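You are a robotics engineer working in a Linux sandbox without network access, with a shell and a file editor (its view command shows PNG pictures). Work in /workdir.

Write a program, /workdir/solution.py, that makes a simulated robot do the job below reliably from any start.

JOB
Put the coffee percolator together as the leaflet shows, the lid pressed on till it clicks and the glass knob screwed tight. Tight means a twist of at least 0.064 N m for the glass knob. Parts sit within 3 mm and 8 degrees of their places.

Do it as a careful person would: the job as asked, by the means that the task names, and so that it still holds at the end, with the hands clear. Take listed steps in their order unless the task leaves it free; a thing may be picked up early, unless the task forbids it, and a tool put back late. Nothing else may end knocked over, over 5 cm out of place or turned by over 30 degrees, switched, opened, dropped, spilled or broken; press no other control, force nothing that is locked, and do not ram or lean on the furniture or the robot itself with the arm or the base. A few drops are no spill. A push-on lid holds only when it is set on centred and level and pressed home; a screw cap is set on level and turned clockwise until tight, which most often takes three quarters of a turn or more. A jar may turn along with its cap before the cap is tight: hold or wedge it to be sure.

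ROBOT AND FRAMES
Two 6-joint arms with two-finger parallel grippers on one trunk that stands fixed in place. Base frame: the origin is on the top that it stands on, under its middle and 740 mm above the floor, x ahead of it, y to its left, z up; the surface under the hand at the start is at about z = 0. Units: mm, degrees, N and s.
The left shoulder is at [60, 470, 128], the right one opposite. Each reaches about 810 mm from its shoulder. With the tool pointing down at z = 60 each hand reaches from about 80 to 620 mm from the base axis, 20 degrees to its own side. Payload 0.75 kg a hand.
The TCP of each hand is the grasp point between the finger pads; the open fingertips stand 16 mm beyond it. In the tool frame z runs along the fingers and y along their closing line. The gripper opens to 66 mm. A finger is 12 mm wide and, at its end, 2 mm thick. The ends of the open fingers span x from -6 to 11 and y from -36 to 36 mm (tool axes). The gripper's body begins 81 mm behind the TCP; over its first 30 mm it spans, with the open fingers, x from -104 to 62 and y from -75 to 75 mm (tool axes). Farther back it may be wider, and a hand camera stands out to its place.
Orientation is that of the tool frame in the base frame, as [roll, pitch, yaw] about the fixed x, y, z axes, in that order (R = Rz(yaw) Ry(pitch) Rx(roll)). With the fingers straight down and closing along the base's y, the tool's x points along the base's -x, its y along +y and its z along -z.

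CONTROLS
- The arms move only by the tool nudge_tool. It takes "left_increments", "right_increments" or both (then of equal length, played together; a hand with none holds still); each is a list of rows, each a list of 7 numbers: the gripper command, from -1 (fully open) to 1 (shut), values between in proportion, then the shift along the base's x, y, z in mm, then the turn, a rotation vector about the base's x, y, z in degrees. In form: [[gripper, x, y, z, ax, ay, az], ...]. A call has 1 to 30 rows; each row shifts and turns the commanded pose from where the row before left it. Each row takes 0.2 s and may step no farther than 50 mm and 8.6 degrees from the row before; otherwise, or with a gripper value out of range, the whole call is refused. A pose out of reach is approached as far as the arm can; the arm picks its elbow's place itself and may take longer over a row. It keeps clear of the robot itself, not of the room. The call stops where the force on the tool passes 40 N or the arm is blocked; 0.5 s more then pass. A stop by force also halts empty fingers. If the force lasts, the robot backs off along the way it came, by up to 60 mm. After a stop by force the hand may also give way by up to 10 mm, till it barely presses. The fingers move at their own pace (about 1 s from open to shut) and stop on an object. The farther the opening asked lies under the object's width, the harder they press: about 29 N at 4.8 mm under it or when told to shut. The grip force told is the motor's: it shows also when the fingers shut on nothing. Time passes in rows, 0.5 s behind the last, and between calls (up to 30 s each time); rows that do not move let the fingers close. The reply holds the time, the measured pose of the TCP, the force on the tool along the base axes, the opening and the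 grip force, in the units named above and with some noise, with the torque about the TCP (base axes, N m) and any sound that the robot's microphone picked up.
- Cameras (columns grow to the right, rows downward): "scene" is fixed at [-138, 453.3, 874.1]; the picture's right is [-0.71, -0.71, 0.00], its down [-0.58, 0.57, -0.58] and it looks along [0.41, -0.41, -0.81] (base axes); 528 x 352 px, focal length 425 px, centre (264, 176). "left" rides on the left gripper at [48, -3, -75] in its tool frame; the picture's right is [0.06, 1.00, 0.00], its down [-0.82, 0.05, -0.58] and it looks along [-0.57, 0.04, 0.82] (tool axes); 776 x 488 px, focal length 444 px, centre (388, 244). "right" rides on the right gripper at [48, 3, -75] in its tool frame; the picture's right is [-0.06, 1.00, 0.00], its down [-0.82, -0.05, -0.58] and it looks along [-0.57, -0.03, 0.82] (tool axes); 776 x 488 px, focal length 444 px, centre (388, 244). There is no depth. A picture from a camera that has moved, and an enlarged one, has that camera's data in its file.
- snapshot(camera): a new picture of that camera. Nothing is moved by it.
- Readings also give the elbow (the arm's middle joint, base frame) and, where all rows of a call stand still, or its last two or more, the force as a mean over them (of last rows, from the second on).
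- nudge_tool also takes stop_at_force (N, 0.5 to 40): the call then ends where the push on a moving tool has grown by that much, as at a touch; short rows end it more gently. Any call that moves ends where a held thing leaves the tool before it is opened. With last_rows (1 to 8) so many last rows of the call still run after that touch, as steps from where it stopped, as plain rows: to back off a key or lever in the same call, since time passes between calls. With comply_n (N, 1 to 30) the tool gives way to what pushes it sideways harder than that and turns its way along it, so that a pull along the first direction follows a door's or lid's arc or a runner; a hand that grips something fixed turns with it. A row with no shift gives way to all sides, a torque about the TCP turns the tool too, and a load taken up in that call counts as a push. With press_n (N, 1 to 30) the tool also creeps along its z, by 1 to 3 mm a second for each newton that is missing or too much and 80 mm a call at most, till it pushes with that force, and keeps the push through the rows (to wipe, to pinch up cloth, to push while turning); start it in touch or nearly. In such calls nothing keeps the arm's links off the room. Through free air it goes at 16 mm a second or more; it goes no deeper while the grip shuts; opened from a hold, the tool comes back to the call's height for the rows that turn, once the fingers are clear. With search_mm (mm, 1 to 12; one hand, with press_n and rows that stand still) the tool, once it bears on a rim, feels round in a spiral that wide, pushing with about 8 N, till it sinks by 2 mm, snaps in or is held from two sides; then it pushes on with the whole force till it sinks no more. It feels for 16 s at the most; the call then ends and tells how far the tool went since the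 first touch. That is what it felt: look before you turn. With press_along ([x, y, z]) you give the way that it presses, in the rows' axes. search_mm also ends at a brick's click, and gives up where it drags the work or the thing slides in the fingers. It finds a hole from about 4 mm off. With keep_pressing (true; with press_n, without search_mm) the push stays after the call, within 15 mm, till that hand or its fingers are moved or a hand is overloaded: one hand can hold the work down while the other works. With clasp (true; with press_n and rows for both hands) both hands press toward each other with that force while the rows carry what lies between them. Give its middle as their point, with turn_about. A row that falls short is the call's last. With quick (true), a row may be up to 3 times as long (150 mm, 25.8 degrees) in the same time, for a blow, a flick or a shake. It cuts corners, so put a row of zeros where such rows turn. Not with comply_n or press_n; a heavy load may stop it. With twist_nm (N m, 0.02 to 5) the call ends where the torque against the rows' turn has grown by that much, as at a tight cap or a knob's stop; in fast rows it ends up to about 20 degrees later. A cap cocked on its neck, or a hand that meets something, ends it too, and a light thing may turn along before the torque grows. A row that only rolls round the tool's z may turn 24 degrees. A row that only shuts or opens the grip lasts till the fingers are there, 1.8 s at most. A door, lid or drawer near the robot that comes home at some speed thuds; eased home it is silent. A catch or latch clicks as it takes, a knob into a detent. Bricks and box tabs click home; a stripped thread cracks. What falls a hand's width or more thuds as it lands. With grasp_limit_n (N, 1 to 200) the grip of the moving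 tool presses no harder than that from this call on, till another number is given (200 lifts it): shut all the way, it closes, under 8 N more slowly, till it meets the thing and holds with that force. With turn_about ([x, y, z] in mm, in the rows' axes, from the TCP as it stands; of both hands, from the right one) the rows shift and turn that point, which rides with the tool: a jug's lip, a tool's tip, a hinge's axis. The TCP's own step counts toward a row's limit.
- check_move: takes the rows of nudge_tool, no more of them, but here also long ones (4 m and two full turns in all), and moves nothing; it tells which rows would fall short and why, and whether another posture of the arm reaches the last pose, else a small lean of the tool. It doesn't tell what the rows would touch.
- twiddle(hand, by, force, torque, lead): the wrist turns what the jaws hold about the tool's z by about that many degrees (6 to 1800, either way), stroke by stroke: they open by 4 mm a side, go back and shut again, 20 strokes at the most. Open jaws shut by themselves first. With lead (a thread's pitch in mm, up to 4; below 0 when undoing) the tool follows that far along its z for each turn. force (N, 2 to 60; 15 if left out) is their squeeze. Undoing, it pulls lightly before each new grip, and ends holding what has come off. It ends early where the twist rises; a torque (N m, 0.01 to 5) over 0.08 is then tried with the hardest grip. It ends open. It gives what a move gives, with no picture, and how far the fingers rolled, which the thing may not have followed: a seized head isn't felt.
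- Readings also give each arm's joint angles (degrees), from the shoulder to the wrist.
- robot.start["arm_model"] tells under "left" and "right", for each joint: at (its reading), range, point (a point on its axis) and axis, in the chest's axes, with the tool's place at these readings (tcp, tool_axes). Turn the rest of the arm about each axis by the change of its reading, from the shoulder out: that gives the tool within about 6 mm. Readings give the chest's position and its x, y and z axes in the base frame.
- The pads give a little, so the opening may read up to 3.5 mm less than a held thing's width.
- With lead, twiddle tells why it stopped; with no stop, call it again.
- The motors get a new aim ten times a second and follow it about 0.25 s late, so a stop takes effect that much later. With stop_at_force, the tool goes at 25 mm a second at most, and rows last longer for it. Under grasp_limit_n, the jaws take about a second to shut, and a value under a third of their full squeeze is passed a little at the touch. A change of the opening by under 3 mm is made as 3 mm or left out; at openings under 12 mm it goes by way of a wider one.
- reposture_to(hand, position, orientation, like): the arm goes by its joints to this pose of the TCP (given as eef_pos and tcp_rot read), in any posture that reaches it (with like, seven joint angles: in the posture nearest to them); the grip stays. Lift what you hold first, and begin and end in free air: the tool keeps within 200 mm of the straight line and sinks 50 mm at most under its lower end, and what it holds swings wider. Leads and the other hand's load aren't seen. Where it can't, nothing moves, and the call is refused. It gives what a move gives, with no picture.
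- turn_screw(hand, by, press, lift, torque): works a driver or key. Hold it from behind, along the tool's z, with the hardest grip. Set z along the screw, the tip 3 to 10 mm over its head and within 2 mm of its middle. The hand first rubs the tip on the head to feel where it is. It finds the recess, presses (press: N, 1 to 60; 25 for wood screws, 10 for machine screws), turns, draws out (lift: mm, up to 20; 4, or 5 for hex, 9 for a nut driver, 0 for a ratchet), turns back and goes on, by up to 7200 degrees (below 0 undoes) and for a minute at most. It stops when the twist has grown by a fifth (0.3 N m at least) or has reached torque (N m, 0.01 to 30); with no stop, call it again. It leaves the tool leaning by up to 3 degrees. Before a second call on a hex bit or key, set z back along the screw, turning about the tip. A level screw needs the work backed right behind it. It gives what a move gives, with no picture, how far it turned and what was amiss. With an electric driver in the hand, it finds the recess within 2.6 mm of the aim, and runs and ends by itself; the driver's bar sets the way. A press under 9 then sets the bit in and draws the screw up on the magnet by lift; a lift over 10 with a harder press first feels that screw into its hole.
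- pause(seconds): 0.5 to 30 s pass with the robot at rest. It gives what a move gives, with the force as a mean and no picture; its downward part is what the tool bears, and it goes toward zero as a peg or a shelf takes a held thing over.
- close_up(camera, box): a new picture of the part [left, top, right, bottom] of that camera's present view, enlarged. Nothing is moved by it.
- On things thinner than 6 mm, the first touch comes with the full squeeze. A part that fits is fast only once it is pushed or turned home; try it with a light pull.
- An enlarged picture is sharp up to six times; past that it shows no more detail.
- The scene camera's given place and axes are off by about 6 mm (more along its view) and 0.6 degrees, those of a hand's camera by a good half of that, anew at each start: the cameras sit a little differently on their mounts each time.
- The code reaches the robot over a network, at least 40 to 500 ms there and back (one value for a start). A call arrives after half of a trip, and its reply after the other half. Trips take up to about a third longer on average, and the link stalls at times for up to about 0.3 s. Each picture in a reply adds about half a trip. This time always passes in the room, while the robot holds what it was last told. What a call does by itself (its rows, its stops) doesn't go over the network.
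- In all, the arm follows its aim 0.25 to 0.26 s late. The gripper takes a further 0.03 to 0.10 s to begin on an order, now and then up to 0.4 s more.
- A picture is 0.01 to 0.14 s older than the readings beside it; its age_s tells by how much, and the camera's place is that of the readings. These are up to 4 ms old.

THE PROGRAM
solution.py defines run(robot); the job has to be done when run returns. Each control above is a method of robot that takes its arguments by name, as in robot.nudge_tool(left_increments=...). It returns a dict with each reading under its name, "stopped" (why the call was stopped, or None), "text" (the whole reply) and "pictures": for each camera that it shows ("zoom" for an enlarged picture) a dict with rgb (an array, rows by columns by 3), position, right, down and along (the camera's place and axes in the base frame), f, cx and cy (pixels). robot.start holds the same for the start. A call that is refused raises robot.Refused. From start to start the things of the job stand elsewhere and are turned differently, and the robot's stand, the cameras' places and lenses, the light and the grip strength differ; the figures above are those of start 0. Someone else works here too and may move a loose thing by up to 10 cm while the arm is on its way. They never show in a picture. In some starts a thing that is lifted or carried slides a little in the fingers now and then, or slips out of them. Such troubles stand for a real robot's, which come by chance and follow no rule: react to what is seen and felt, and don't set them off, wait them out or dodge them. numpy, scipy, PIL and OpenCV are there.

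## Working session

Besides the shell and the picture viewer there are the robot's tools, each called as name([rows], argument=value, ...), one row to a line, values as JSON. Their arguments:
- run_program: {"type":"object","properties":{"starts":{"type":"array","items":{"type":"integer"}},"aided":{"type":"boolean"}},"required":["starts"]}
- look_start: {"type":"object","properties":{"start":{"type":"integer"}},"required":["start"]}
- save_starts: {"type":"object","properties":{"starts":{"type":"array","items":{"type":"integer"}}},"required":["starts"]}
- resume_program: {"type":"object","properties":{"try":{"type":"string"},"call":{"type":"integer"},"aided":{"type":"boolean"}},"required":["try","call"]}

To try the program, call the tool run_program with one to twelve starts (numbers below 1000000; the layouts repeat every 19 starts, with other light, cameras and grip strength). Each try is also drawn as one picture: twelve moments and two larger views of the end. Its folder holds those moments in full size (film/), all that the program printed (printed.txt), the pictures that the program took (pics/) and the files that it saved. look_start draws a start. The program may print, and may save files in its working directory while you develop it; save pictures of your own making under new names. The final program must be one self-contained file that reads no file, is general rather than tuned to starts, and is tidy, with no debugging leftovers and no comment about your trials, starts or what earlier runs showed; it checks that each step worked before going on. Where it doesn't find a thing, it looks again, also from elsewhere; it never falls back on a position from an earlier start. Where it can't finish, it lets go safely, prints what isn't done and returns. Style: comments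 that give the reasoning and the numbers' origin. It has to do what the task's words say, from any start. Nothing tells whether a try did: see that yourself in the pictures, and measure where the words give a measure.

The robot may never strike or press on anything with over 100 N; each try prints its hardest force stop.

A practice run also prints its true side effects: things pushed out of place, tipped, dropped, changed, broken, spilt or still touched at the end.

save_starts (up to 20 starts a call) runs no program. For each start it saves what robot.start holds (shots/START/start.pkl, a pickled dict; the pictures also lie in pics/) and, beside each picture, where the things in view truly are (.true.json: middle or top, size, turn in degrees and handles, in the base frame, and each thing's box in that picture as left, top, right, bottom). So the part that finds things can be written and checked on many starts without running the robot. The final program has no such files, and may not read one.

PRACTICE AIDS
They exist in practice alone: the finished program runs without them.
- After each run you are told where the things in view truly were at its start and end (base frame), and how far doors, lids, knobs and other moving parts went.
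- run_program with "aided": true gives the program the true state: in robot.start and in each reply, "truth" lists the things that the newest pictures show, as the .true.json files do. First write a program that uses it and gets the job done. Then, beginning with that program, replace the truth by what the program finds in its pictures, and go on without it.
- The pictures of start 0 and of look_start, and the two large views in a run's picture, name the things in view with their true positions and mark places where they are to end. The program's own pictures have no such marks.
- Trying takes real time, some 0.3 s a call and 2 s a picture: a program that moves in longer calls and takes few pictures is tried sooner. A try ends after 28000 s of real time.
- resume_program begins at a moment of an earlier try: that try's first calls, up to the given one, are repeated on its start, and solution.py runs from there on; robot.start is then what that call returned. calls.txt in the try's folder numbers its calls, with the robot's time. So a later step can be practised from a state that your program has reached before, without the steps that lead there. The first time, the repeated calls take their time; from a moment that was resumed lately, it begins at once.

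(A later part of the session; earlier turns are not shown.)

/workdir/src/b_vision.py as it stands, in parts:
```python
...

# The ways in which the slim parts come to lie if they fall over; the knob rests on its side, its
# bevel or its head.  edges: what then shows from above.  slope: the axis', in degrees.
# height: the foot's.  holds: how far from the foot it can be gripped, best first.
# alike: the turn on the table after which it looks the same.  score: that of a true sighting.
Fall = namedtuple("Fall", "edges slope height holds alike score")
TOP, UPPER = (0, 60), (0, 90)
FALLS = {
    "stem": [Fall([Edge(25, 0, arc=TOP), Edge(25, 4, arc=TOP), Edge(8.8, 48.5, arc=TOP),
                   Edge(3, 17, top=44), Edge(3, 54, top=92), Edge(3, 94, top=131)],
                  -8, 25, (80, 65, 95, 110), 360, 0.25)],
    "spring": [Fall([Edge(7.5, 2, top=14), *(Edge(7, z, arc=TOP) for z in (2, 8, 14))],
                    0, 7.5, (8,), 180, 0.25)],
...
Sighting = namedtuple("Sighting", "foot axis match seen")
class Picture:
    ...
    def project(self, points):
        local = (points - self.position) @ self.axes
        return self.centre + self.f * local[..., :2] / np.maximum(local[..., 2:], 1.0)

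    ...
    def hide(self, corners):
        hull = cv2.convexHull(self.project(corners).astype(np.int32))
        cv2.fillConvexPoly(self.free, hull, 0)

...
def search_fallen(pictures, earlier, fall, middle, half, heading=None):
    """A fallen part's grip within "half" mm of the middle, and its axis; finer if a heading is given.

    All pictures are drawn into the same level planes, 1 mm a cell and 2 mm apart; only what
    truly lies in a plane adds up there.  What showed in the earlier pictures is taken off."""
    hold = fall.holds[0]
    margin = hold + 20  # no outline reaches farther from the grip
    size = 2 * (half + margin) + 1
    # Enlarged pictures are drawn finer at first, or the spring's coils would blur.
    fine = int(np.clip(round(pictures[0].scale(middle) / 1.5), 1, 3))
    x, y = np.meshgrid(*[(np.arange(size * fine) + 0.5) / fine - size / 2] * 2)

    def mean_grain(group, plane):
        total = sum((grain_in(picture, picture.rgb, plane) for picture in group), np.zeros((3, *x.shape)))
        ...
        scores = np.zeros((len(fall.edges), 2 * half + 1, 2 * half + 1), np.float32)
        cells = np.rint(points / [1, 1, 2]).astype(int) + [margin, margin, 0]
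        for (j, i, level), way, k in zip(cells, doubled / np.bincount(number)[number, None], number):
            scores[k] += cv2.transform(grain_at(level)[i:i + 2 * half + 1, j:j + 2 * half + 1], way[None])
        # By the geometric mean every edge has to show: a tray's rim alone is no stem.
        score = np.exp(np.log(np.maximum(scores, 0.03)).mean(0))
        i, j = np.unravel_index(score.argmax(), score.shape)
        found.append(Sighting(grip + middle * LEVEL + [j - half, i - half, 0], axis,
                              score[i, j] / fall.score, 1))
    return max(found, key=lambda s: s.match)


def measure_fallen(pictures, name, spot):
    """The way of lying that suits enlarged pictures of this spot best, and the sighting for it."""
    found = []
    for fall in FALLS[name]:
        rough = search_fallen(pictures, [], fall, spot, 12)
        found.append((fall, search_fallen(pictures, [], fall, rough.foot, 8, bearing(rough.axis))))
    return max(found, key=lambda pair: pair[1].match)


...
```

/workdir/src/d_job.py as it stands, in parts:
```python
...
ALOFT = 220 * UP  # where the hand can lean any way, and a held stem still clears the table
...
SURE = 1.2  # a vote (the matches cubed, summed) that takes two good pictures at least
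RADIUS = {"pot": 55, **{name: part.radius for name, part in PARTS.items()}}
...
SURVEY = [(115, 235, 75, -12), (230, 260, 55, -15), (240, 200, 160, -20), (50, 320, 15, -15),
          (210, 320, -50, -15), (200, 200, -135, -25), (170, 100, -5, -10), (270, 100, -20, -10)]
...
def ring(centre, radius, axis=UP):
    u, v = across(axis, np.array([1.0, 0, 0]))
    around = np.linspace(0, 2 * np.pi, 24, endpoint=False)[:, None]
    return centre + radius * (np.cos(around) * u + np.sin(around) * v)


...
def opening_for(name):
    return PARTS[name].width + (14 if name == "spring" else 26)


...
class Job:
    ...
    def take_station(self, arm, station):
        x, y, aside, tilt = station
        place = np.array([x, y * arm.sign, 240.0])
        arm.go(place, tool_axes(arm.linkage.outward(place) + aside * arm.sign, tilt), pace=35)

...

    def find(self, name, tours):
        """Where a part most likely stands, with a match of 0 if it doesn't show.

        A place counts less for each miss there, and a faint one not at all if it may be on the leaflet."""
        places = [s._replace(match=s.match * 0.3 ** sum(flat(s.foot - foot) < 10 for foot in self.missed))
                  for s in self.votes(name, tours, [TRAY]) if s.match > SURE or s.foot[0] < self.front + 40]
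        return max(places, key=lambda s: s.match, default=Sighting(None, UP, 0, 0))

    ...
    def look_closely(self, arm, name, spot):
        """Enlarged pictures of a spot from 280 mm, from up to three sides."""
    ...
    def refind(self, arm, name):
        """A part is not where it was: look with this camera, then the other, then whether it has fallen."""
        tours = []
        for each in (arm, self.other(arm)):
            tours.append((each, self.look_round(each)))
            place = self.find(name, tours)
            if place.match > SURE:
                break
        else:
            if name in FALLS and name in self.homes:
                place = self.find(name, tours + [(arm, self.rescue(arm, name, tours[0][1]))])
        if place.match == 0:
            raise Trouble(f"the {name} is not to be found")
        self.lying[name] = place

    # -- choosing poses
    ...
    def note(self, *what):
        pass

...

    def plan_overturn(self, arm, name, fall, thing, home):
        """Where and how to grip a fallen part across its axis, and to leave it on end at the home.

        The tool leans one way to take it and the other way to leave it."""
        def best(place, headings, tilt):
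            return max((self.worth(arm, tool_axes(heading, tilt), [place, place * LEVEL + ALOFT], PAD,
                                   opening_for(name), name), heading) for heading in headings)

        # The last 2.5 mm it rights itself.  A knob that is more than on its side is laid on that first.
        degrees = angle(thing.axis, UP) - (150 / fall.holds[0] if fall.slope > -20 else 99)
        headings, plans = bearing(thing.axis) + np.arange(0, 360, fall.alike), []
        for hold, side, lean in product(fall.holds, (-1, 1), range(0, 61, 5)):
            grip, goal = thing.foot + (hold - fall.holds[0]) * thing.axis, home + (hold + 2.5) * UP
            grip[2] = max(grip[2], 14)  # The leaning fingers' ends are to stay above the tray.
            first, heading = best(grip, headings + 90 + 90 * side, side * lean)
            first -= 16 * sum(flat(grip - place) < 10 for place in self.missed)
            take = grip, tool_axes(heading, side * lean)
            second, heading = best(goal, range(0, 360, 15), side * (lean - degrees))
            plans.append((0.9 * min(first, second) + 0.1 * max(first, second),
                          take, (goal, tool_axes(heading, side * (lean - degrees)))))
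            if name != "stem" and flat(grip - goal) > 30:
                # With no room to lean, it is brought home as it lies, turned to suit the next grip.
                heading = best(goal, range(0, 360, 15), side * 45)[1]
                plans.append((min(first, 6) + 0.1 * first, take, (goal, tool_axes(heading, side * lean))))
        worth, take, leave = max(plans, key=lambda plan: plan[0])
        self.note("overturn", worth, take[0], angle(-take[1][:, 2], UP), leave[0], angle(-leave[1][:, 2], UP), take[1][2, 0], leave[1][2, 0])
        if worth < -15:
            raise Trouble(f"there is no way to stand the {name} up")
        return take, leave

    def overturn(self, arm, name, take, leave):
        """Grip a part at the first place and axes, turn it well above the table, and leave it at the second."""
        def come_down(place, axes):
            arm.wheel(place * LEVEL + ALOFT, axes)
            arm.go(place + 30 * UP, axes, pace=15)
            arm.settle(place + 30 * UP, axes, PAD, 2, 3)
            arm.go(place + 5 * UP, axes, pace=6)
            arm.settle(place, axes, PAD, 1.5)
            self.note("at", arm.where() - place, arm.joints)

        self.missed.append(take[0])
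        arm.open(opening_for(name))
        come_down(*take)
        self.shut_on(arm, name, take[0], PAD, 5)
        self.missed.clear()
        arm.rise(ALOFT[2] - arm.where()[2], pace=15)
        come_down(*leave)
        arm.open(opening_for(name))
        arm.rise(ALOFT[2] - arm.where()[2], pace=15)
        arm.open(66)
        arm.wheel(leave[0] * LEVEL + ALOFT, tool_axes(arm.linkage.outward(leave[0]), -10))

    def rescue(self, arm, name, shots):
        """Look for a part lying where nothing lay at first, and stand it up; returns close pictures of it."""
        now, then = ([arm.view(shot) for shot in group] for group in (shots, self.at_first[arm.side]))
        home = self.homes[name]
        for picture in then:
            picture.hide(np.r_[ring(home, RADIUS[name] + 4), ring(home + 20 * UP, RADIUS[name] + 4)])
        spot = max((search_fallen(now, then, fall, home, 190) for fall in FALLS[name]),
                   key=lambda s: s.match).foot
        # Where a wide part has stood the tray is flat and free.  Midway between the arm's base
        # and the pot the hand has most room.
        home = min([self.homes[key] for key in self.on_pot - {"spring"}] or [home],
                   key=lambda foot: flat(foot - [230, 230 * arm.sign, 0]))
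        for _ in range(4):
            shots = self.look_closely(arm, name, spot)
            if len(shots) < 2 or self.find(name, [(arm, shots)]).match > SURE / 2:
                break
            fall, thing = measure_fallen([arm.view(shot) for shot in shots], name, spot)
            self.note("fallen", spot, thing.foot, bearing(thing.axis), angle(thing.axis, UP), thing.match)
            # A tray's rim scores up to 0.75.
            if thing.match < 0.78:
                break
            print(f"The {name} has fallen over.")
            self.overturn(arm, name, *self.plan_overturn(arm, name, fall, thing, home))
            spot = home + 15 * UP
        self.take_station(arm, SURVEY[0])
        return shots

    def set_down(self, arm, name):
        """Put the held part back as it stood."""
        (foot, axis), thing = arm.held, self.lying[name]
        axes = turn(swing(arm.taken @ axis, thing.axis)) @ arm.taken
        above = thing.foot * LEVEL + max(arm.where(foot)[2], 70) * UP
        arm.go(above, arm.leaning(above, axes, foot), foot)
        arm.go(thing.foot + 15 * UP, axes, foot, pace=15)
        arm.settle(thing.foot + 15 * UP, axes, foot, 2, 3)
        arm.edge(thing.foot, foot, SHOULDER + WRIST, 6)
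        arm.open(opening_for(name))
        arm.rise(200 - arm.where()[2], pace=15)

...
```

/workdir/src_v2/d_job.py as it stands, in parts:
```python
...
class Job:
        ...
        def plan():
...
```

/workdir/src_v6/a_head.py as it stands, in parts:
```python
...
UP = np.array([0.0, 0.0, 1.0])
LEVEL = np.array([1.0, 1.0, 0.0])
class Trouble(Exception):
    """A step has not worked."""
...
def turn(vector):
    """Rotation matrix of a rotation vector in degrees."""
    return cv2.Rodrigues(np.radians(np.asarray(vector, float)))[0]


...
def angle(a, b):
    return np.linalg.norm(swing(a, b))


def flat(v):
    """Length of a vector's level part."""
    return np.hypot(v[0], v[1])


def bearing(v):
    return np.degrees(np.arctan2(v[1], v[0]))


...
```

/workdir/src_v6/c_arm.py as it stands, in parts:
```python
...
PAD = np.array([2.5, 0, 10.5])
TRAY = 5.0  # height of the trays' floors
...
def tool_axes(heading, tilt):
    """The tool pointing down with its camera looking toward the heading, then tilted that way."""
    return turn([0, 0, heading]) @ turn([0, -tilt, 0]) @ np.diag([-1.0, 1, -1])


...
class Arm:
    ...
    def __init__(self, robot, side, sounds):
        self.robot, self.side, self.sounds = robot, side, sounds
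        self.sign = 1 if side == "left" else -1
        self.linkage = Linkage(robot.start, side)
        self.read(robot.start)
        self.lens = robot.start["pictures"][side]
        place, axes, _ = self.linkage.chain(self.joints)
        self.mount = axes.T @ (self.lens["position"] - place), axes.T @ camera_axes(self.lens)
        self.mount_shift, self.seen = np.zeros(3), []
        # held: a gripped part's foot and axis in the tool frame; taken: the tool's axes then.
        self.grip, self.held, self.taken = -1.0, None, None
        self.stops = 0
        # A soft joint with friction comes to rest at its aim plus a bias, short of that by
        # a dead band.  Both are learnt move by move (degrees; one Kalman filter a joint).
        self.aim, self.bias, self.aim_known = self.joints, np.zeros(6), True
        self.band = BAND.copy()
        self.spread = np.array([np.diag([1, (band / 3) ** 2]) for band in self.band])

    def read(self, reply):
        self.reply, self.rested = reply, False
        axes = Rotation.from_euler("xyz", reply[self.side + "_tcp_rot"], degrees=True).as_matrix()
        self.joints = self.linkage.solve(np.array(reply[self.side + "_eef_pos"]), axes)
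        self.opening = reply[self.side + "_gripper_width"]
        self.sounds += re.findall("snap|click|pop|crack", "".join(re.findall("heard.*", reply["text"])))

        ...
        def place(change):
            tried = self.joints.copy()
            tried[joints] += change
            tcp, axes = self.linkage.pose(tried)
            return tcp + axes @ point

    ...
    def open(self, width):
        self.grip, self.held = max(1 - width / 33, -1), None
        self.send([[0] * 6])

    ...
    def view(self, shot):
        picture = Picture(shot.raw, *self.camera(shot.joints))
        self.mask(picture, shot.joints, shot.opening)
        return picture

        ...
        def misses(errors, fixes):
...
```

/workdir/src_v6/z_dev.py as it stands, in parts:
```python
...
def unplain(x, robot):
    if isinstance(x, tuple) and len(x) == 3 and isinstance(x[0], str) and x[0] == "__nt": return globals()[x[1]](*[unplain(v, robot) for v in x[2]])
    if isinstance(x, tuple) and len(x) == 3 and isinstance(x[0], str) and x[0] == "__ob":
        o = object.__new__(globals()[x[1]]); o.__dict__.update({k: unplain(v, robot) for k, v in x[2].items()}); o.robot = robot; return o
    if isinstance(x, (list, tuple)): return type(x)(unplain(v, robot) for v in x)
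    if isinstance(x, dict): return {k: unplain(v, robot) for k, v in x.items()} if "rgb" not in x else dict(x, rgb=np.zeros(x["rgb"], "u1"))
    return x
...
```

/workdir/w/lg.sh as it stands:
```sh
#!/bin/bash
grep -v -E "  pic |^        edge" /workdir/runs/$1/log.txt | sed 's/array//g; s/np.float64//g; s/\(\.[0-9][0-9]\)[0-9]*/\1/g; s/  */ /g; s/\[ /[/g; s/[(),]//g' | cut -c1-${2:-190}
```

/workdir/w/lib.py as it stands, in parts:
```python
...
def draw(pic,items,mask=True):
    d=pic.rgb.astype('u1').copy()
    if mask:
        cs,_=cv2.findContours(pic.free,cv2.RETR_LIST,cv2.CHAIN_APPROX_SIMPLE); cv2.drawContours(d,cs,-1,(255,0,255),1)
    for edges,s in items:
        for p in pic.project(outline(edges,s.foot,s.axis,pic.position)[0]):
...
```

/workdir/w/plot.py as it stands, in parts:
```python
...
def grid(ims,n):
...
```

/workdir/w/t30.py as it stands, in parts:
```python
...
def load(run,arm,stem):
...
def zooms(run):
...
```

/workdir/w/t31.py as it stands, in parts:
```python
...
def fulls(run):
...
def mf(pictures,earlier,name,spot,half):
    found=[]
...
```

View /workdir/w/a.png

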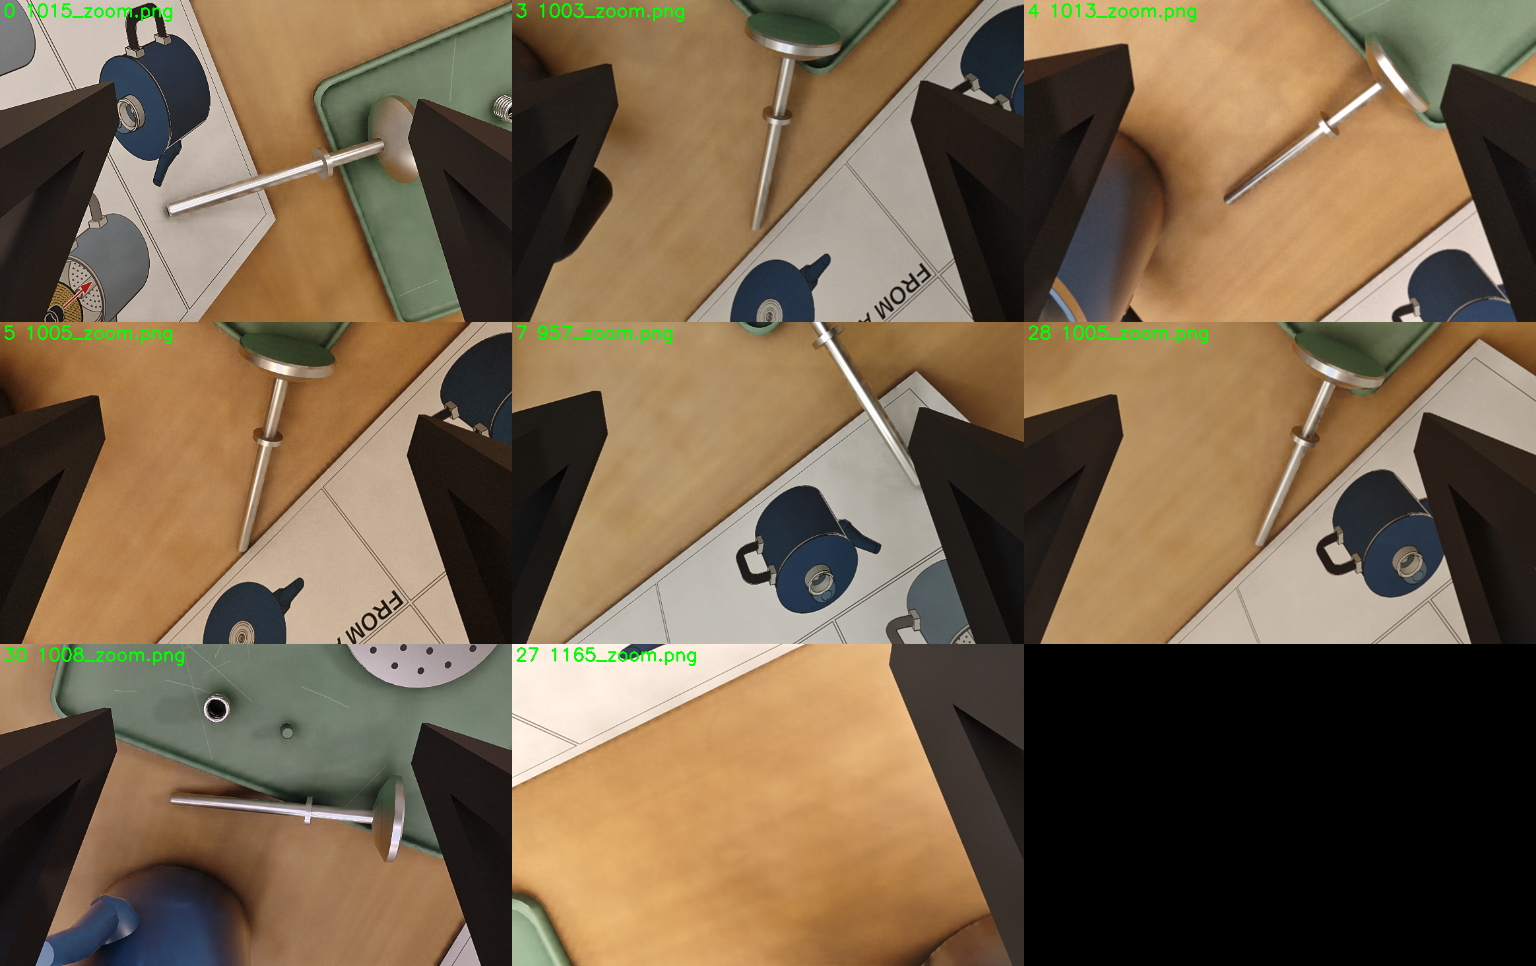

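View /workdir/runs/033_start3/film.png

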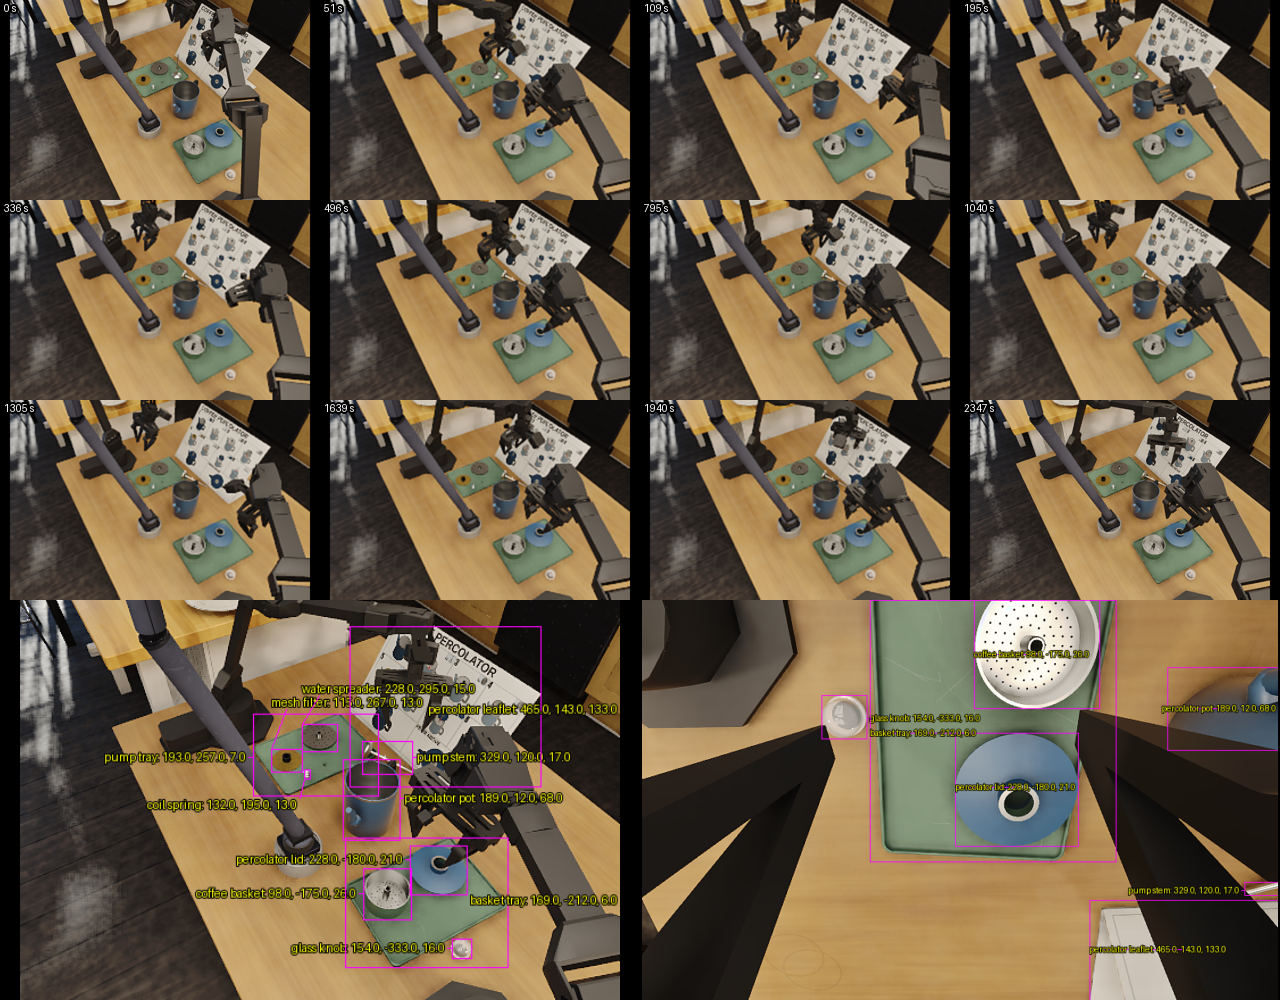

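```bash
cd /workdir; w/lg.sh 033_start27 200 | sed -n '/pick spring/,$p' | grep -E "votes spring|fallen|sight spring|overturn|== rescue" | head -40; ls shots | tr '\n' ' '; python3 - <<'E'
import json,glob,numpy as np
T={}
for d in sorted(glob.glob('/workdir/shots/*')):
    for f in glob.glob(d+'/pics/*.true.json')+glob.glob(d+'/*.true.json'):
        j=json.load(open(f)); 
        for t in (j if isinstance(j,list) else j.get('things',j)):
            T.setdefault(t['name'],{})[d]=t
print(list(T['percolator leaflet'].values())[0]); print(list(T['pump tray'].values())[0]); print(list(T['basket tray'].values())[0])
for n,v in T.items():
    m=np.array([t['middle'] for t in v.values()]); print(n,len(m),m.min(0),m.max(0))
E
```

```text
 sight spring [318.28 170.95 5.01] [0.01 0.39 0.01] [0. 0.] 0.87 pad [319.44 172.87 164.15] w 65.9
 sight spring [318.79 170.2  5. ] [0.51 -0.74 -0. ] [0. 0.] 0.93 pad [317.06 172.34 47.28] w 65.9
 sight spring [319.52 169.69 5.03] [0.73 -0.51 0.03] [0. 0.] 0.9 pad [318.55 171.1 15.15] w 29.1
votes spring []
votes spring [[392.0 103.0 5.0] 0.15 1]
== rescue spring call 272 t 520.2 585.5 cpu 76
votes spring [[508.0 -44.0 5.0] 0.12 1]
 fallen [465.28 -4.05 10.5 ] [475.28 -19.05 10. ] 171.42 90.00 0.60
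votes spring [[392.0 103.0 5.0] 0.15 1 [508.0 -44.0 5.0] 0.12 1]
 sight spring None pad [391.64 107.77 176.49] w 65.9
votes spring []
votes spring [[336.0 9.0 5.0] 0.15 1]
== rescue spring call 354 t 709.8 775.2 cpu 93
votes spring []
 fallen [431.28 171.95 10.5 ] [437.28 162.95 8.06] 0.0 86.0 0.63
votes spring [[336.0 9.0 5.0] 0.15 1]
 sight spring None pad [341.59 14.28 170.92] w 65.9
votes spring [[399.0 -142.0 5.0] 0.13 1]
votes spring [[339.0 7.0 5.0] 0.22 1 [399.0 -142.0 5.0] 0.13 1]
== rescue spring call 436 t 893.9 959.3 cpu 110
votes spring []
 fallen [431.28 171.95 10.5 ] [437.28 171.95 8.06] 0.0 86.0 0.63
votes spring [[339.0 7.0 5.0] 0.22 1 [399.0 -142.0 5.0] 0.13 1]
 sight spring None pad [400.67 -144.52 163.24] w 65.9
votes spring [[339.0 7.0 5.0] 0.15 1]
votes spring [[339.0 7.0 5.0] 0.15 1]
== rescue spring call 520 t 1151.1 1085.7 cpu 128
votes spring []
 fallen [467.28 54.95 10.5 ] [474.28 39.95 15.78] 0.0 88.0 0.43
votes spring [[339.0 7.0 5.0] 0.15 1]
 sight spring None pad [347.56 13.46 170.1 ] w 65.9
votes spring []
votes spring [[338.0 10.0 5.0] 0.14 1]
== rescue spring call 599 t 1265.4 1330.6 cpu 145
votes spring []
 fallen [431.28 171.95 10.5 ] [437.28 160.95 8.06] 0.0 86.0 0.63
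votes spring [[338.0 10.0 5.0] 0.14 1]
 sight spring None pad [342.4 15.74 172.32] w 65.9
votes spring [[400.0 -142.0 5.0] 0.46 1 [387.0 -205.0 5.0] 0.16 1]
votes spring [[400.0 -142.0 5.0] 0.46 1 [340.0 9.0 5.0] 0.17 1 [387.0 -205.0 5.0] 0.16 1]
0 1 10 11 12 13 14 15 16 17 18 19 2 3 4 5 6 7 8 9 {'name': 'percolator leaflet', 'centre': [531.0, 12.0, 133.0], 'size': [420.0, 193.0, 265.0], 'yaw': -94.0, 'tilt': 0, 'foot_top_z': [0.0, 265.0], 'box': [0, 62, 237, 460]}
{'name': 'pump tray', 'centre': [264.0, 252.0, 7.0], 'size': [190.0, 270.0, 14.0], 'yaw': -91.0, 'tilt': 0, 'foot_top_z': [0.0, 14.0], 'box': [112, 0, 401, 52]}
{'name': 'basket tray', 'centre': [245.0, -220.0, 6.0], 'size': [190.0, 270.0, 11.0], 'yaw': -90.0, 'tilt': 0, 'foot_top_z': [0.0, 11.0]}Traceback (most recent call last):
  File "<stdin>", line 10, in <module>
KeyError: 'middle'
```

```bash
cd /workdir; python3 - <<'E'
import cv2,glob,sys,os
sys.path.insert(0,'/workdir/w')
from plot import grid
ims=[]
for s in (0,4,5,7,27,28,30,3):
    i=cv2.imread(f'/workdir/runs/033_start{s}/film/03_'+[f for f in os.listdir(f'/workdir/runs/033_start{s}/film') if f.startswith('03_')][0][3:]); cv2.putText(i,f'{s}',(5,25),0,.9,(0,255,0),2); ims.append(cv2.resize(i,(528,352)))
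cv2.imwrite('/workdir/w/a.png',grid(ims,3))
E
```

```text
(no output)
```

View /workdir/w/a.png

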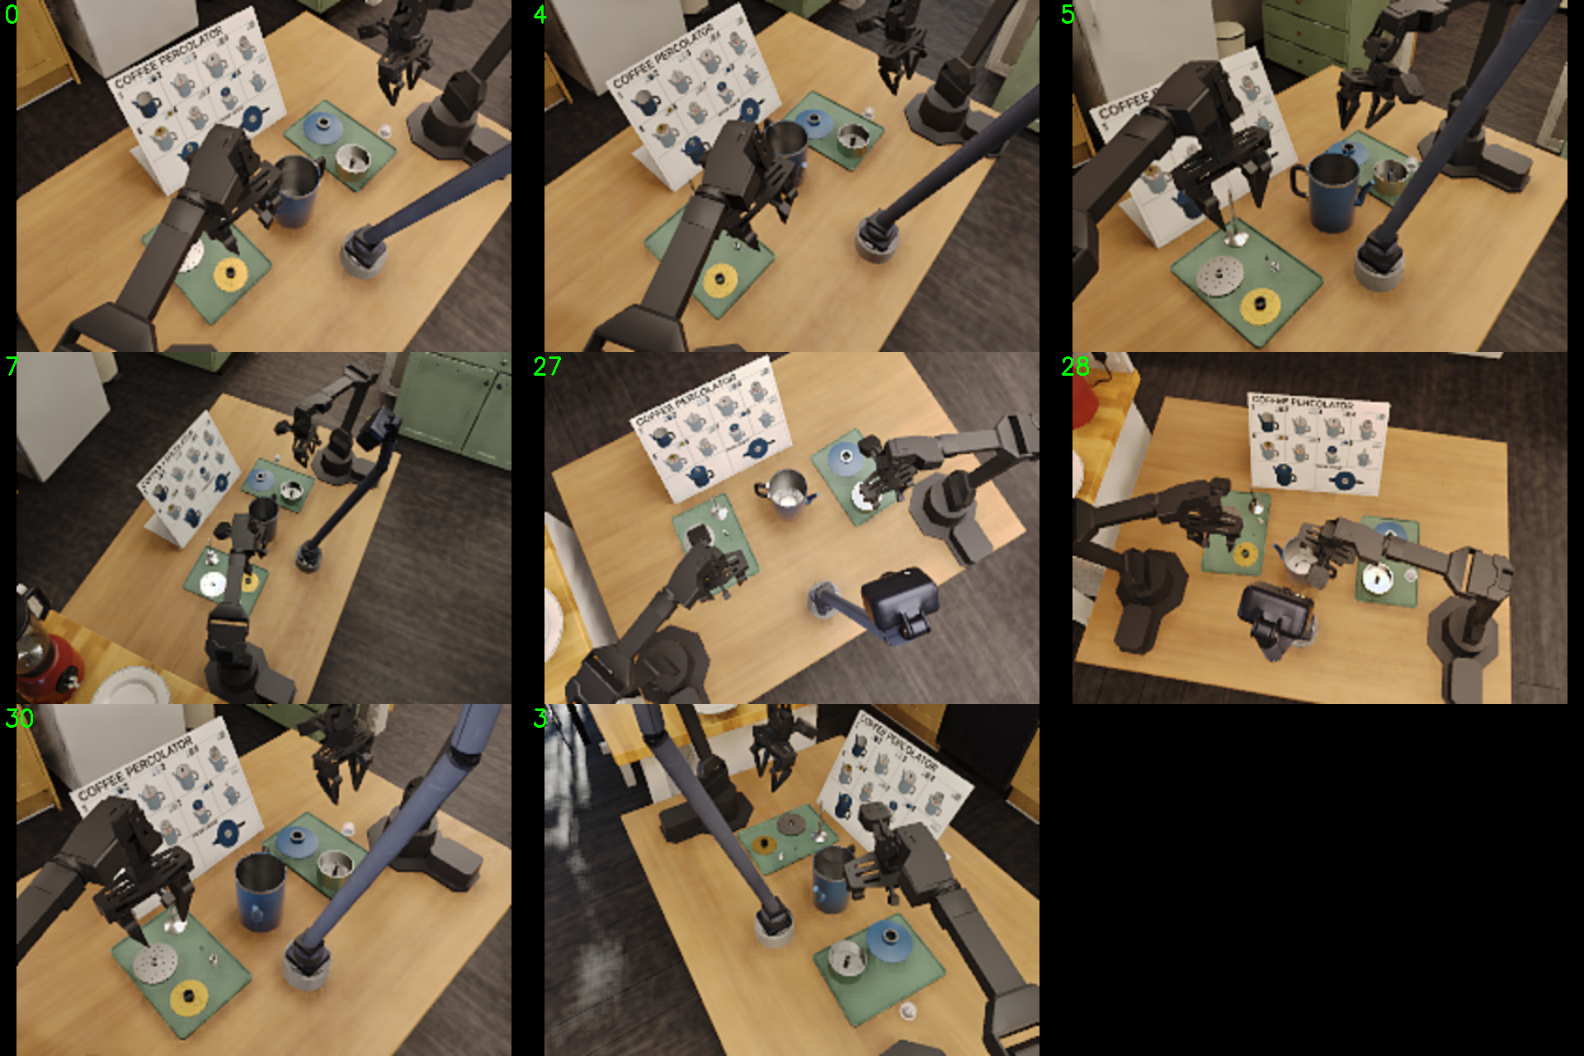

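```bash
cd /workdir; cat > w/t33.py <<'E'
exec(open('/workdir/w/t31.py').read().split("def mf(")[0])
run,name,call='033_start27','spring',272
fu=fulls(run); job=unplain(pickle.load(open(f'runs/{run}/s{call:04d}_rescue_{name}.pkl','rb'))); arm=job.arms[0]
ps=[(c,load(run,arm,f)) for c,f in fu.items() if f.endswith(arm.side) and c<call]
then=[p for c,p in ps[:8]]; now=[p for c,p in ps[-10:]]; home=job.homes[name]
tiles=[]
for g in (then,now):
    for p in g:
        u=p.project(np.array([335,161,12.])); 
        if -20<u[0]<796 and -20<u[1]<508:
            im=draw(p,[]); tiles.append(cv2.resize(cv2.getRectSubPix(im,(110,110),tuple(map(float,u))),None,fx=2.2,fy=2.2,interpolation=cv2.INTER_CUBIC))
    while len(tiles)%6: tiles.append(tiles[0]*0)
cv2.imwrite('w/a.png',grid(tiles,6))
for p in then: p.hide(np.r_[ring(home,RADIUS[name]+4),ring(home+20*UP,RADIUS[name]+4)])
print(search_fallen(now,then,FALLS[name][0],home,190))
print(search_fallen(now,then,FALLS[name][0],np.array([334,162,0.]),12)); print(search_fallen(now,[],FALLS[name][0],np.array([334,162,0.]),12))
E
python3 w/t33.py; python3 - <<'E'
import json,glob,numpy as np
T={}
for d in sorted(glob.glob('/workdir/shots/*')):
    for f in glob.glob(d+'/pics/*.true.json')+glob.glob(d+'/*.true.json'):
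        j=json.load(open(f)); 
        for t in (j if isinstance(j,list) else j.get('things',j)):
            T.setdefault(t['name'],{})[d]=t
for n,v in T.items():
    m=np.array([t['centre'] for t in v.values()]); print(n,len(m),m.min(0),m.max(0))
E
```

```text
Sighting(foot=array([466.28,  -0.05,  10.5 ]), axis=array([1., 0., 0.]), match=np.float32(0.81900245), seen=1)
Sighting(foot=array([329. , 167. ,  10.5]), axis=array([0.26, 0.97, 0.  ]), match=np.float32(0.70394003), seen=1)
Sighting(foot=array([329. , 167. ,  10.5]), axis=array([0.26, 0.97, 0.  ]), match=np.float32(0.7071942), seen=1)
percolator pot 20 [153. -58.  68.] [308.  22.  68.]
pump stem 20 [238. 138.  73.] [393. 225.  73.]
coil spring 14 [119. 125.  13.] [317. 247.  13.]
coffee basket 20 [  67. -303.   26.] [ 238. -175.   26.]
mesh filter 19 [ 75. 174.  13.] [240. 318.  13.]
water spreader 20 [191. 228.  15.] [350. 310.  15.]
percolator lid 20 [ 212. -314.   21.] [ 372. -180.   21.]
glass knob 15 [ 120. -393.   16.] [ 378. -306.   21.]
pump tray 20 [155. 189.   7.] [312. 276.   7.]
basket tray 20 [ 142. -323.    6.] [ 310. -212.    6.]
percolator leaflet 20 [424. -78. 133.] [579. 143. 133.]
```

View /workdir/w/a.png

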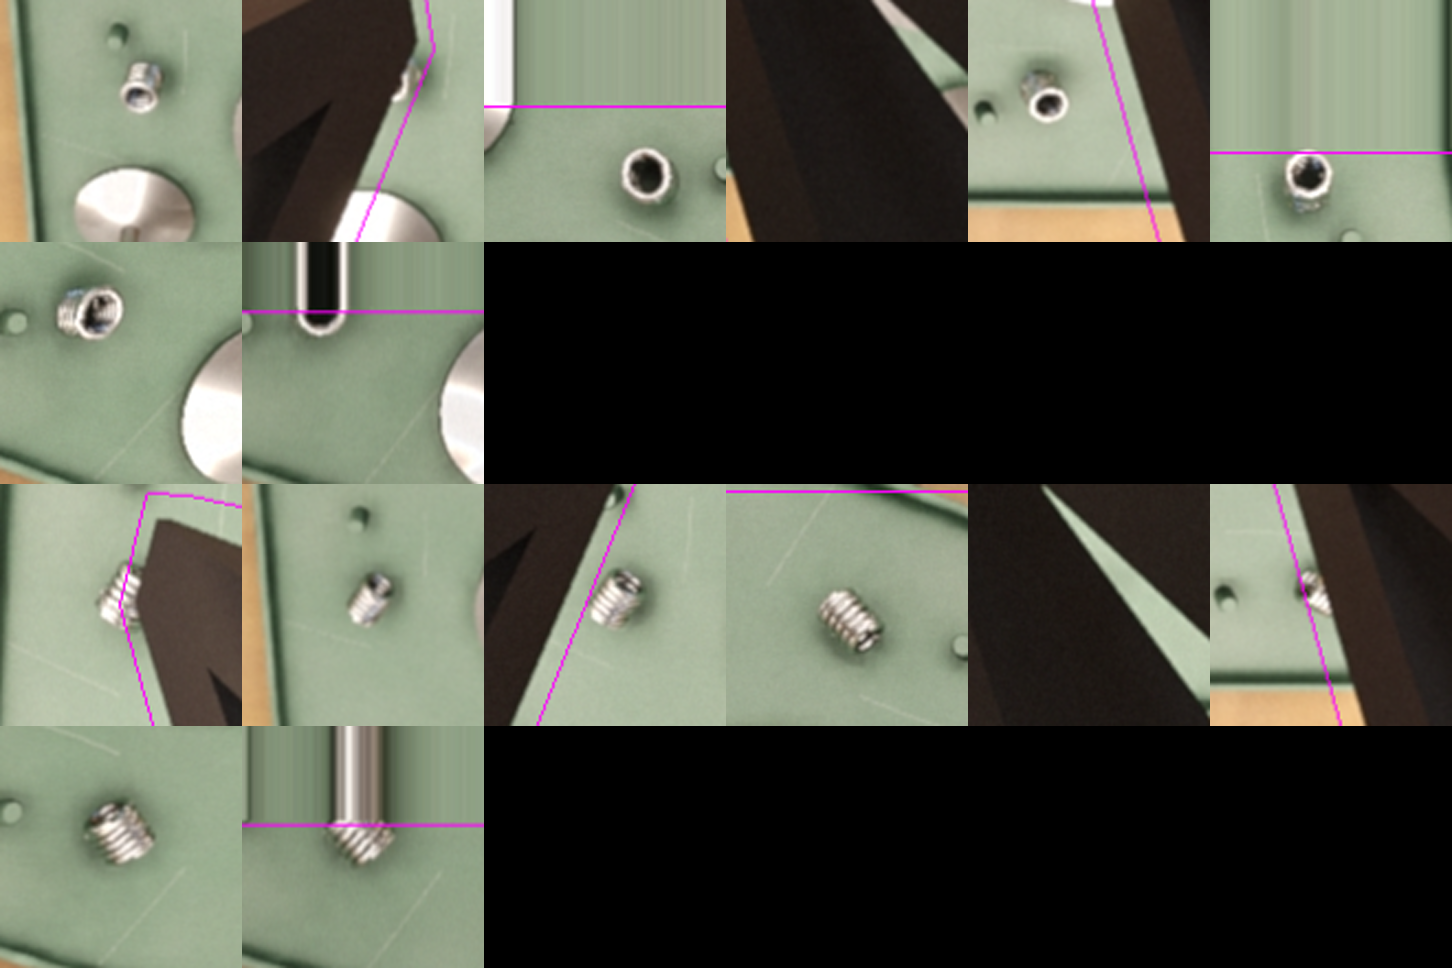

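```bash
cd /workdir; python3 - <<'E'
p='src/b_vision.py'; s=open(p).read()
s=s.replace('''# The ways in which the slim parts come to lie if they fall over; the knob rests on its side, its
# bevel or its head.  edges: what then shows from above.  slope: the axis', in degrees.
# height: the foot's.  holds: how far from the foot it can be gripped, best first.
# alike: the turn on the table after which it looks the same.  score: that of a true sighting.
''','''# The ways in which the slim parts come to lie if they fall over: on their side, the stem also
# leaning on something, the knob also on its bevel or head.  edges: what then shows from above.
# slope: the axis', in degrees.  height: the foot's.  holds: how far from the foot it can be
# gripped.  alike: the turn after which it looks the same.  score: that of a true sighting.
''')
s=s.replace('''                  -8, 25, (80, 65, 95, 110), 360, 0.25)],''','''                  slope, 25, (80, 95, 110), 360, 0.25) for slope in (-8, 4, 16)],''')
s=s.replace('''    """A fallen part's grip within "half" mm of the middle, and its axis; finer if a heading is given.
''','''    """Likely places of a fallen part's first hold within "half" mm of the middle, best first.
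''')
s=s.replace('''    truly lies in a plane adds up there.  What showed in the earlier pictures is taken off."""''','''    truly lies in a plane adds up there.  What showed in the earlier pictures is taken off.
    With a heading, the search keeps near that and is finer."""''')
s=s.replace('''                              score[i, j] / fall.score, 1))
    return max(found, key=lambda s: s.match)''','''                              score[i, j] / fall.score, 1))
    return sorted(found, key=lambda s: -s.match)''')
s=s.replace('''        rough = search_fallen(pictures, [], fall, spot, 12)
        found.append((fall, search_fallen(pictures, [], fall, rough.foot, 8, bearing(rough.axis))))''','''        rough = search_fallen(pictures, [], fall, spot, 20)[0]
        found.append((fall, search_fallen(pictures, [], fall, rough.foot, 8, bearing(rough.axis))[0]))''')
open(p,'w').write(s)

p='src/d_job.py'; s=open(p).read()
old=s[s.index("    def plan_overturn("):s.index("    def overturn(")]
new='''    def plan_overturn(self, arm, name, fall, thing):
        """Where and how to grip a fallen part across its axis, and to leave it on end in the arm's yard.

        For that the tool has to lean far toward the part's head.  Where there is no room for it,
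        the part is left on its side instead, to be taken anew."""
        def best(place, hand, headings, tilt, cants=(0,)):
            options = [(cant, turn([0, 0, heading]) @ turn([0, tilt, 0]) @ turn([0, 0, cant]) @ hand)
                       for heading in headings for cant in cants]
            worths = [self.worth(arm, axes, [place, place * LEVEL + ALOFT], PAD, opening_for(name), name)
                      - abs(cant) / 4 - 16 * self.misses(place) for cant, axes in options]
            return max(worths), (place, options[np.argmax(worths)][1])

        plans, flat_way = [], FALLS[name][0]
        inward = turn([-flat_way.slope * arm.sign, 0, 0]) @ [0, -arm.sign, 0]
        # Raked over 45 degrees toward the stem's foot, the fingers would meet its collar.
        for hold, roll, rake in product(fall.holds, (0, 180), range(-45, 61, 5)):
            hand = tool_axes(0, 90 - rake) @ turn([0, 0, roll])
            grip = thing.foot + (hold - fall.holds[0]) * thing.axis
            grip[2] = max(grip[2], 9 + TRAY * (flat(grip - arm.yard) > 60))
            first, take = best(grip, hand, bearing(thing.axis) + np.arange(0, 360, fall.alike),
                               angle(thing.axis, UP), (-20, 0, 20) if name == "stem" else (0,))
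            # Left 2.5 mm short of upright and as much too high, it rights itself.
            second, leave = best(arm.yard + (hold + 2.5) * UP, hand, range(0, 360, 15), 150 / hold)
            plans.append((0.9 * min(first, second) + 0.1 * max(first, second), take, leave))
            goal = arm.yard + hold * inward - fall.holds[0] * inward * LEVEL + (flat_way.height + 2) * UP
            second, leave = best(goal, hand, [bearing(inward)], angle(inward, UP))
            plans.append((0.9 * min(first, second, 6) + 0.1 * min(first, second), take, leave))
        worth, take, leave = max(plans, key=lambda plan: plan[0])
        self.note("overturn", worth, take[0], -take[1][:, 2], leave[0], -leave[1][:, 2], take[1][2, 0], leave[1][2, 0])
        if worth < -15:
            raise Trouble(f"there is no way to stand the {name} up")
        return take, leave

'''
s=s.replace(old,new)
old=s[s.index("    def rescue("):s.index("    def set_down(")]
new='''    def rescue(self, arm, name, shots):
        """Look for a part lying where nothing lay at first, and stand it up; returns close pictures of it."""
        now, then = ([arm.view(shot) for shot in group] for group in (shots, self.at_first[arm.side]))
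        home = self.homes[name]
        for picture in then:
            picture.hide(np.r_[ring(home, RADIUS[name] + 4), ring(home + 20 * UP, RADIUS[name] + 4)])
        # The leaflet's drawings are full of lines, so what lies as far off as that counts less.
        spots = [(s.match * 0.6 ** (self.misses(s.foot) + (s.foot[0] - fall.holds[0] * s.axis[0] > self.front + 70)),
                  s.foot) for fall in FALLS[name] for s in search_fallen(now, then, fall, home, 190)]
        spot = max(spots, key=lambda pair: pair[0])[1]
        for _ in range(4):
            shots = self.look_closely(arm, name, spot)
            if len(shots) > 1 and self.find(name, [(arm, shots)]).match > SURE / 2:
                break
            fall, thing = measure_fallen([arm.view(shot) for shot in shots], name, spot)
            self.note("fallen", spot, thing.foot, bearing(thing.axis), angle(thing.axis, UP), thing.match)
            # A tray's rim scores up to 0.75.
            if thing.match < 0.78:
                self.missed.append(spot)
                break
            print(f"The {name} has fallen over.")
            self.overturn(arm, name, *self.plan_overturn(arm, name, fall, thing))
            spot = self.homes[name] = arm.yard + 15 * UP
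        self.take_station(arm, SURVEY[0])
        return shots

'''
s=s.replace(old,new)
s=s.replace('''        places = [s._replace(match=s.match * 0.3 ** sum(flat(s.foot - foot) < 10 for foot in self.missed))
''','''        places = [s._replace(match=s.match * 0.3 ** self.misses(s.foot))
''')
s=s.replace('''    def find(self, name, tours):''','''    def misses(self, place):
        return sum(flat(place - missed) < 10 for missed in self.missed)

    def find(self, name, tours):''')
s=s.replace('''            raise Trouble(f"the {name} is not to be found")
        self.lying[name] = place
''','''            raise Trouble(f"the {name} is not to be found")
        self.lying[name] = place._replace(foot=place.foot * LEVEL) if flat(place.foot - arm.yard) < 20 else place
''')
open(p,'w').write(s)
p='src/c_arm.py'; s=open(p).read()
s=s.replace('''        self.read(robot.start)
        self.lens''','''        # Bare table to work on a part that has fallen: ahead of the arm's base, outside the trays.
        self.yard = self.linkage.shoulder * LEVEL + [230, -20 * self.sign, 0]
        self.read(robot.start)
        self.lens''')
open(p,'w').write(s)
E
cat > w/t34.py <<'E'
exec(open('/workdir/w/t31.py').read().split("def mf(")[0])
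Job.note=lambda self,*a: print('   ',*[np.round(x,2) if not isinstance(x,str) else x for x in a])
tiles=[]
for run in sys.argv[2:]:
    f=sorted(glob.glob(f'runs/{run}/s*_rescue_*.pkl'))[0]; call=int(f.split('/s')[-1][:4]); name=f.split('_')[-1][:-4]
    fu=fulls(run); z=zooms(run); job=unplain(pickle.load(open(f,'rb'))); arm=job.arms[0]
    for a in job.arms: a.yard=a.linkage.shoulder*LEVEL+[230,-20*a.sign,0]
    ps=[(c,load(run,arm,f)) for c,f in fu.items() if f.endswith(arm.side) and c<call]
    then=[p for c,p in ps[:8]]; now=[p for c,p in ps[-10:]]; home=job.homes[name]
    for p in then: p.hide(np.r_[ring(home,RADIUS[name]+4),ring(home+20*UP,RADIUS[name]+4)])
    t0=time.time()
    spots=[(s.match*0.6**(s.foot[0]-fall.holds[0]*s.axis[0]>job.front+70),s) for fall in FALLS[name] for s in search_fallen(now,then,fall,home,190)]
    w,s=max(spots,key=lambda p:p[0]); print(run,name,'coarse %.2f'%w,s.foot,'%.0f/%.0f'%(bearing(s.axis),angle(s.axis,UP)),'%.0fs'%(time.time()-t0),'front',round(job.front))
    pics=[load(run,arm,f) for c,f in z.items() if call<c<call+12]; t0=time.time()
    fall,th=measure_fallen(pics,name,s.foot); print('    fine %.2f'%th.match,th.foot,'%.0f/%.0f'%(bearing(th.axis),angle(th.axis,UP)),'%.0fs'%(time.time()-t0)); t0=time.time()
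    tiles+=[cv2.resize(draw(p,[(fall.edges,Sighting(th.foot-fall.holds[0]*th.axis,th.axis,0,0))]),None,fx=.5,fy=.5) for p in pics[:2]]
    try: job.plan_overturn(arm,name,fall,th)
    except Trouble as e: print(e)
    print('    %.0fs'%(time.time()-t0),flush=True)
cv2.imwrite('w/%s.png'%sys.argv[1],grid(tiles,4))
E
(python3 w/t34.py b 033_start0 033_start3 033_start4 033_start27 > w/o1.txt 2>&1 &) ; python3 w/t34.py c 033_start7 033_start5 033_start28 033_start30 > w/o2.txt 2>&1; sleep 5; cat w/o1.txt w/o2.txt; python3 -c "
import cv2,numpy as np; cv2.imwrite('/workdir/w/a.png',np.vstack([cv2.imread('/workdir/w/b.png'),cv2.imread('/workdir/w/c.png')]))"
```

```text
033_start0 stem coarse 0.88 [428.78 182.06  50.05] -12/74 50s front 344
    fine 0.90 [428.78 180.06  57.36] -15/70 9s
    overturn 6.74 [428.78 180.06  57.36] [-0.41  0.11  0.91] [290.  450.   82.5] [ 0.    1.   -0.05] -0.42 -1.0
    5s
033_start3 stem coarse 1.18 [341.59 100.33  16.87] -60/98 64s front 286
    fine 1.06 [343.59  99.33  16.11] -57/100 8s
    overturn 2.02 [343.59  99.33  16.11] [-0.27  0.42  0.87] [290.   450.    15.87] [-0.    0.53  0.85] -0.5 -0.53
    4s
033_start4 stem coarse 0.96 [365.71  96.85  16.87] -96/98 45s front 380
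    fine 1.09 [367.71  97.85  13.61] -94/100 8s
    overturn 7.46 [367.71  97.85  14.  ] [0.04 0.5  0.87] [290.   450.    15.87] [-0.    0.53  0.85] 0.5 0.53
    4s
033_start27 spring coarse 0.82 [466.28  -0.05  10.5 ] 0/90 1s front 389
    fine 0.59 [475.28 -19.05  10.  ] 171/90 0s
    overturn -49.65 [475.28 -19.05  14.  ] [-0.7   0.11  0.71] [290.  450.   10.5] [ 0.43 -0.11  0.9 ] -0.71 0.44
there is no way to stand the spring up
    1s
033_start7 stem coarse 0.91 [428.98 144.71  33.58] -9/86 51s front 334
    fine 0.65 [451.98 158.71  21.87] 7/98 7s
    overturn -44.43 [451.98 158.71  21.87] [-0.12 -0.02  0.99] [290.   450.    15.87] [-0.    0.12  0.99] 0.12 0.12
there is no way to stand the stem up
    5s
033_start5 stem coarse 0.96 [347.89  40.45  16.87] -63/98 64s front 283
    fine 1.00 [347.89  40.45  16.11] -63/100 8s
    overturn -3.68 [347.89  40.45  16.11] [-0.23  0.45  0.87] [290.   450.    15.87] [-0.    0.53  0.85] -0.5 -0.53
    4s
033_start28 stem coarse 1.00 [394.82 108.53  16.87] -63/98 46s front 341
    fine 0.98 [396.82 108.53  13.61] -63/100 8s
    overturn 4.11 [396.82 108.53  14.  ] [-0.23  0.45  0.87] [290.   450.    15.87] [-0.    0.53  0.85] -0.5 -0.53
    4s
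033_start30 stem coarse 1.08 [184.41  91.6   16.87] -162/98 43s front 275
    fine 0.98 [184.41  89.6   16.11] -160/100 7s
    overturn -2.83 [184.41  89.6   16.11] [0.23 0.4  0.89] [290.   450.    15.87] [-0.    0.37  0.93] -0.31 -0.37
    4s
```

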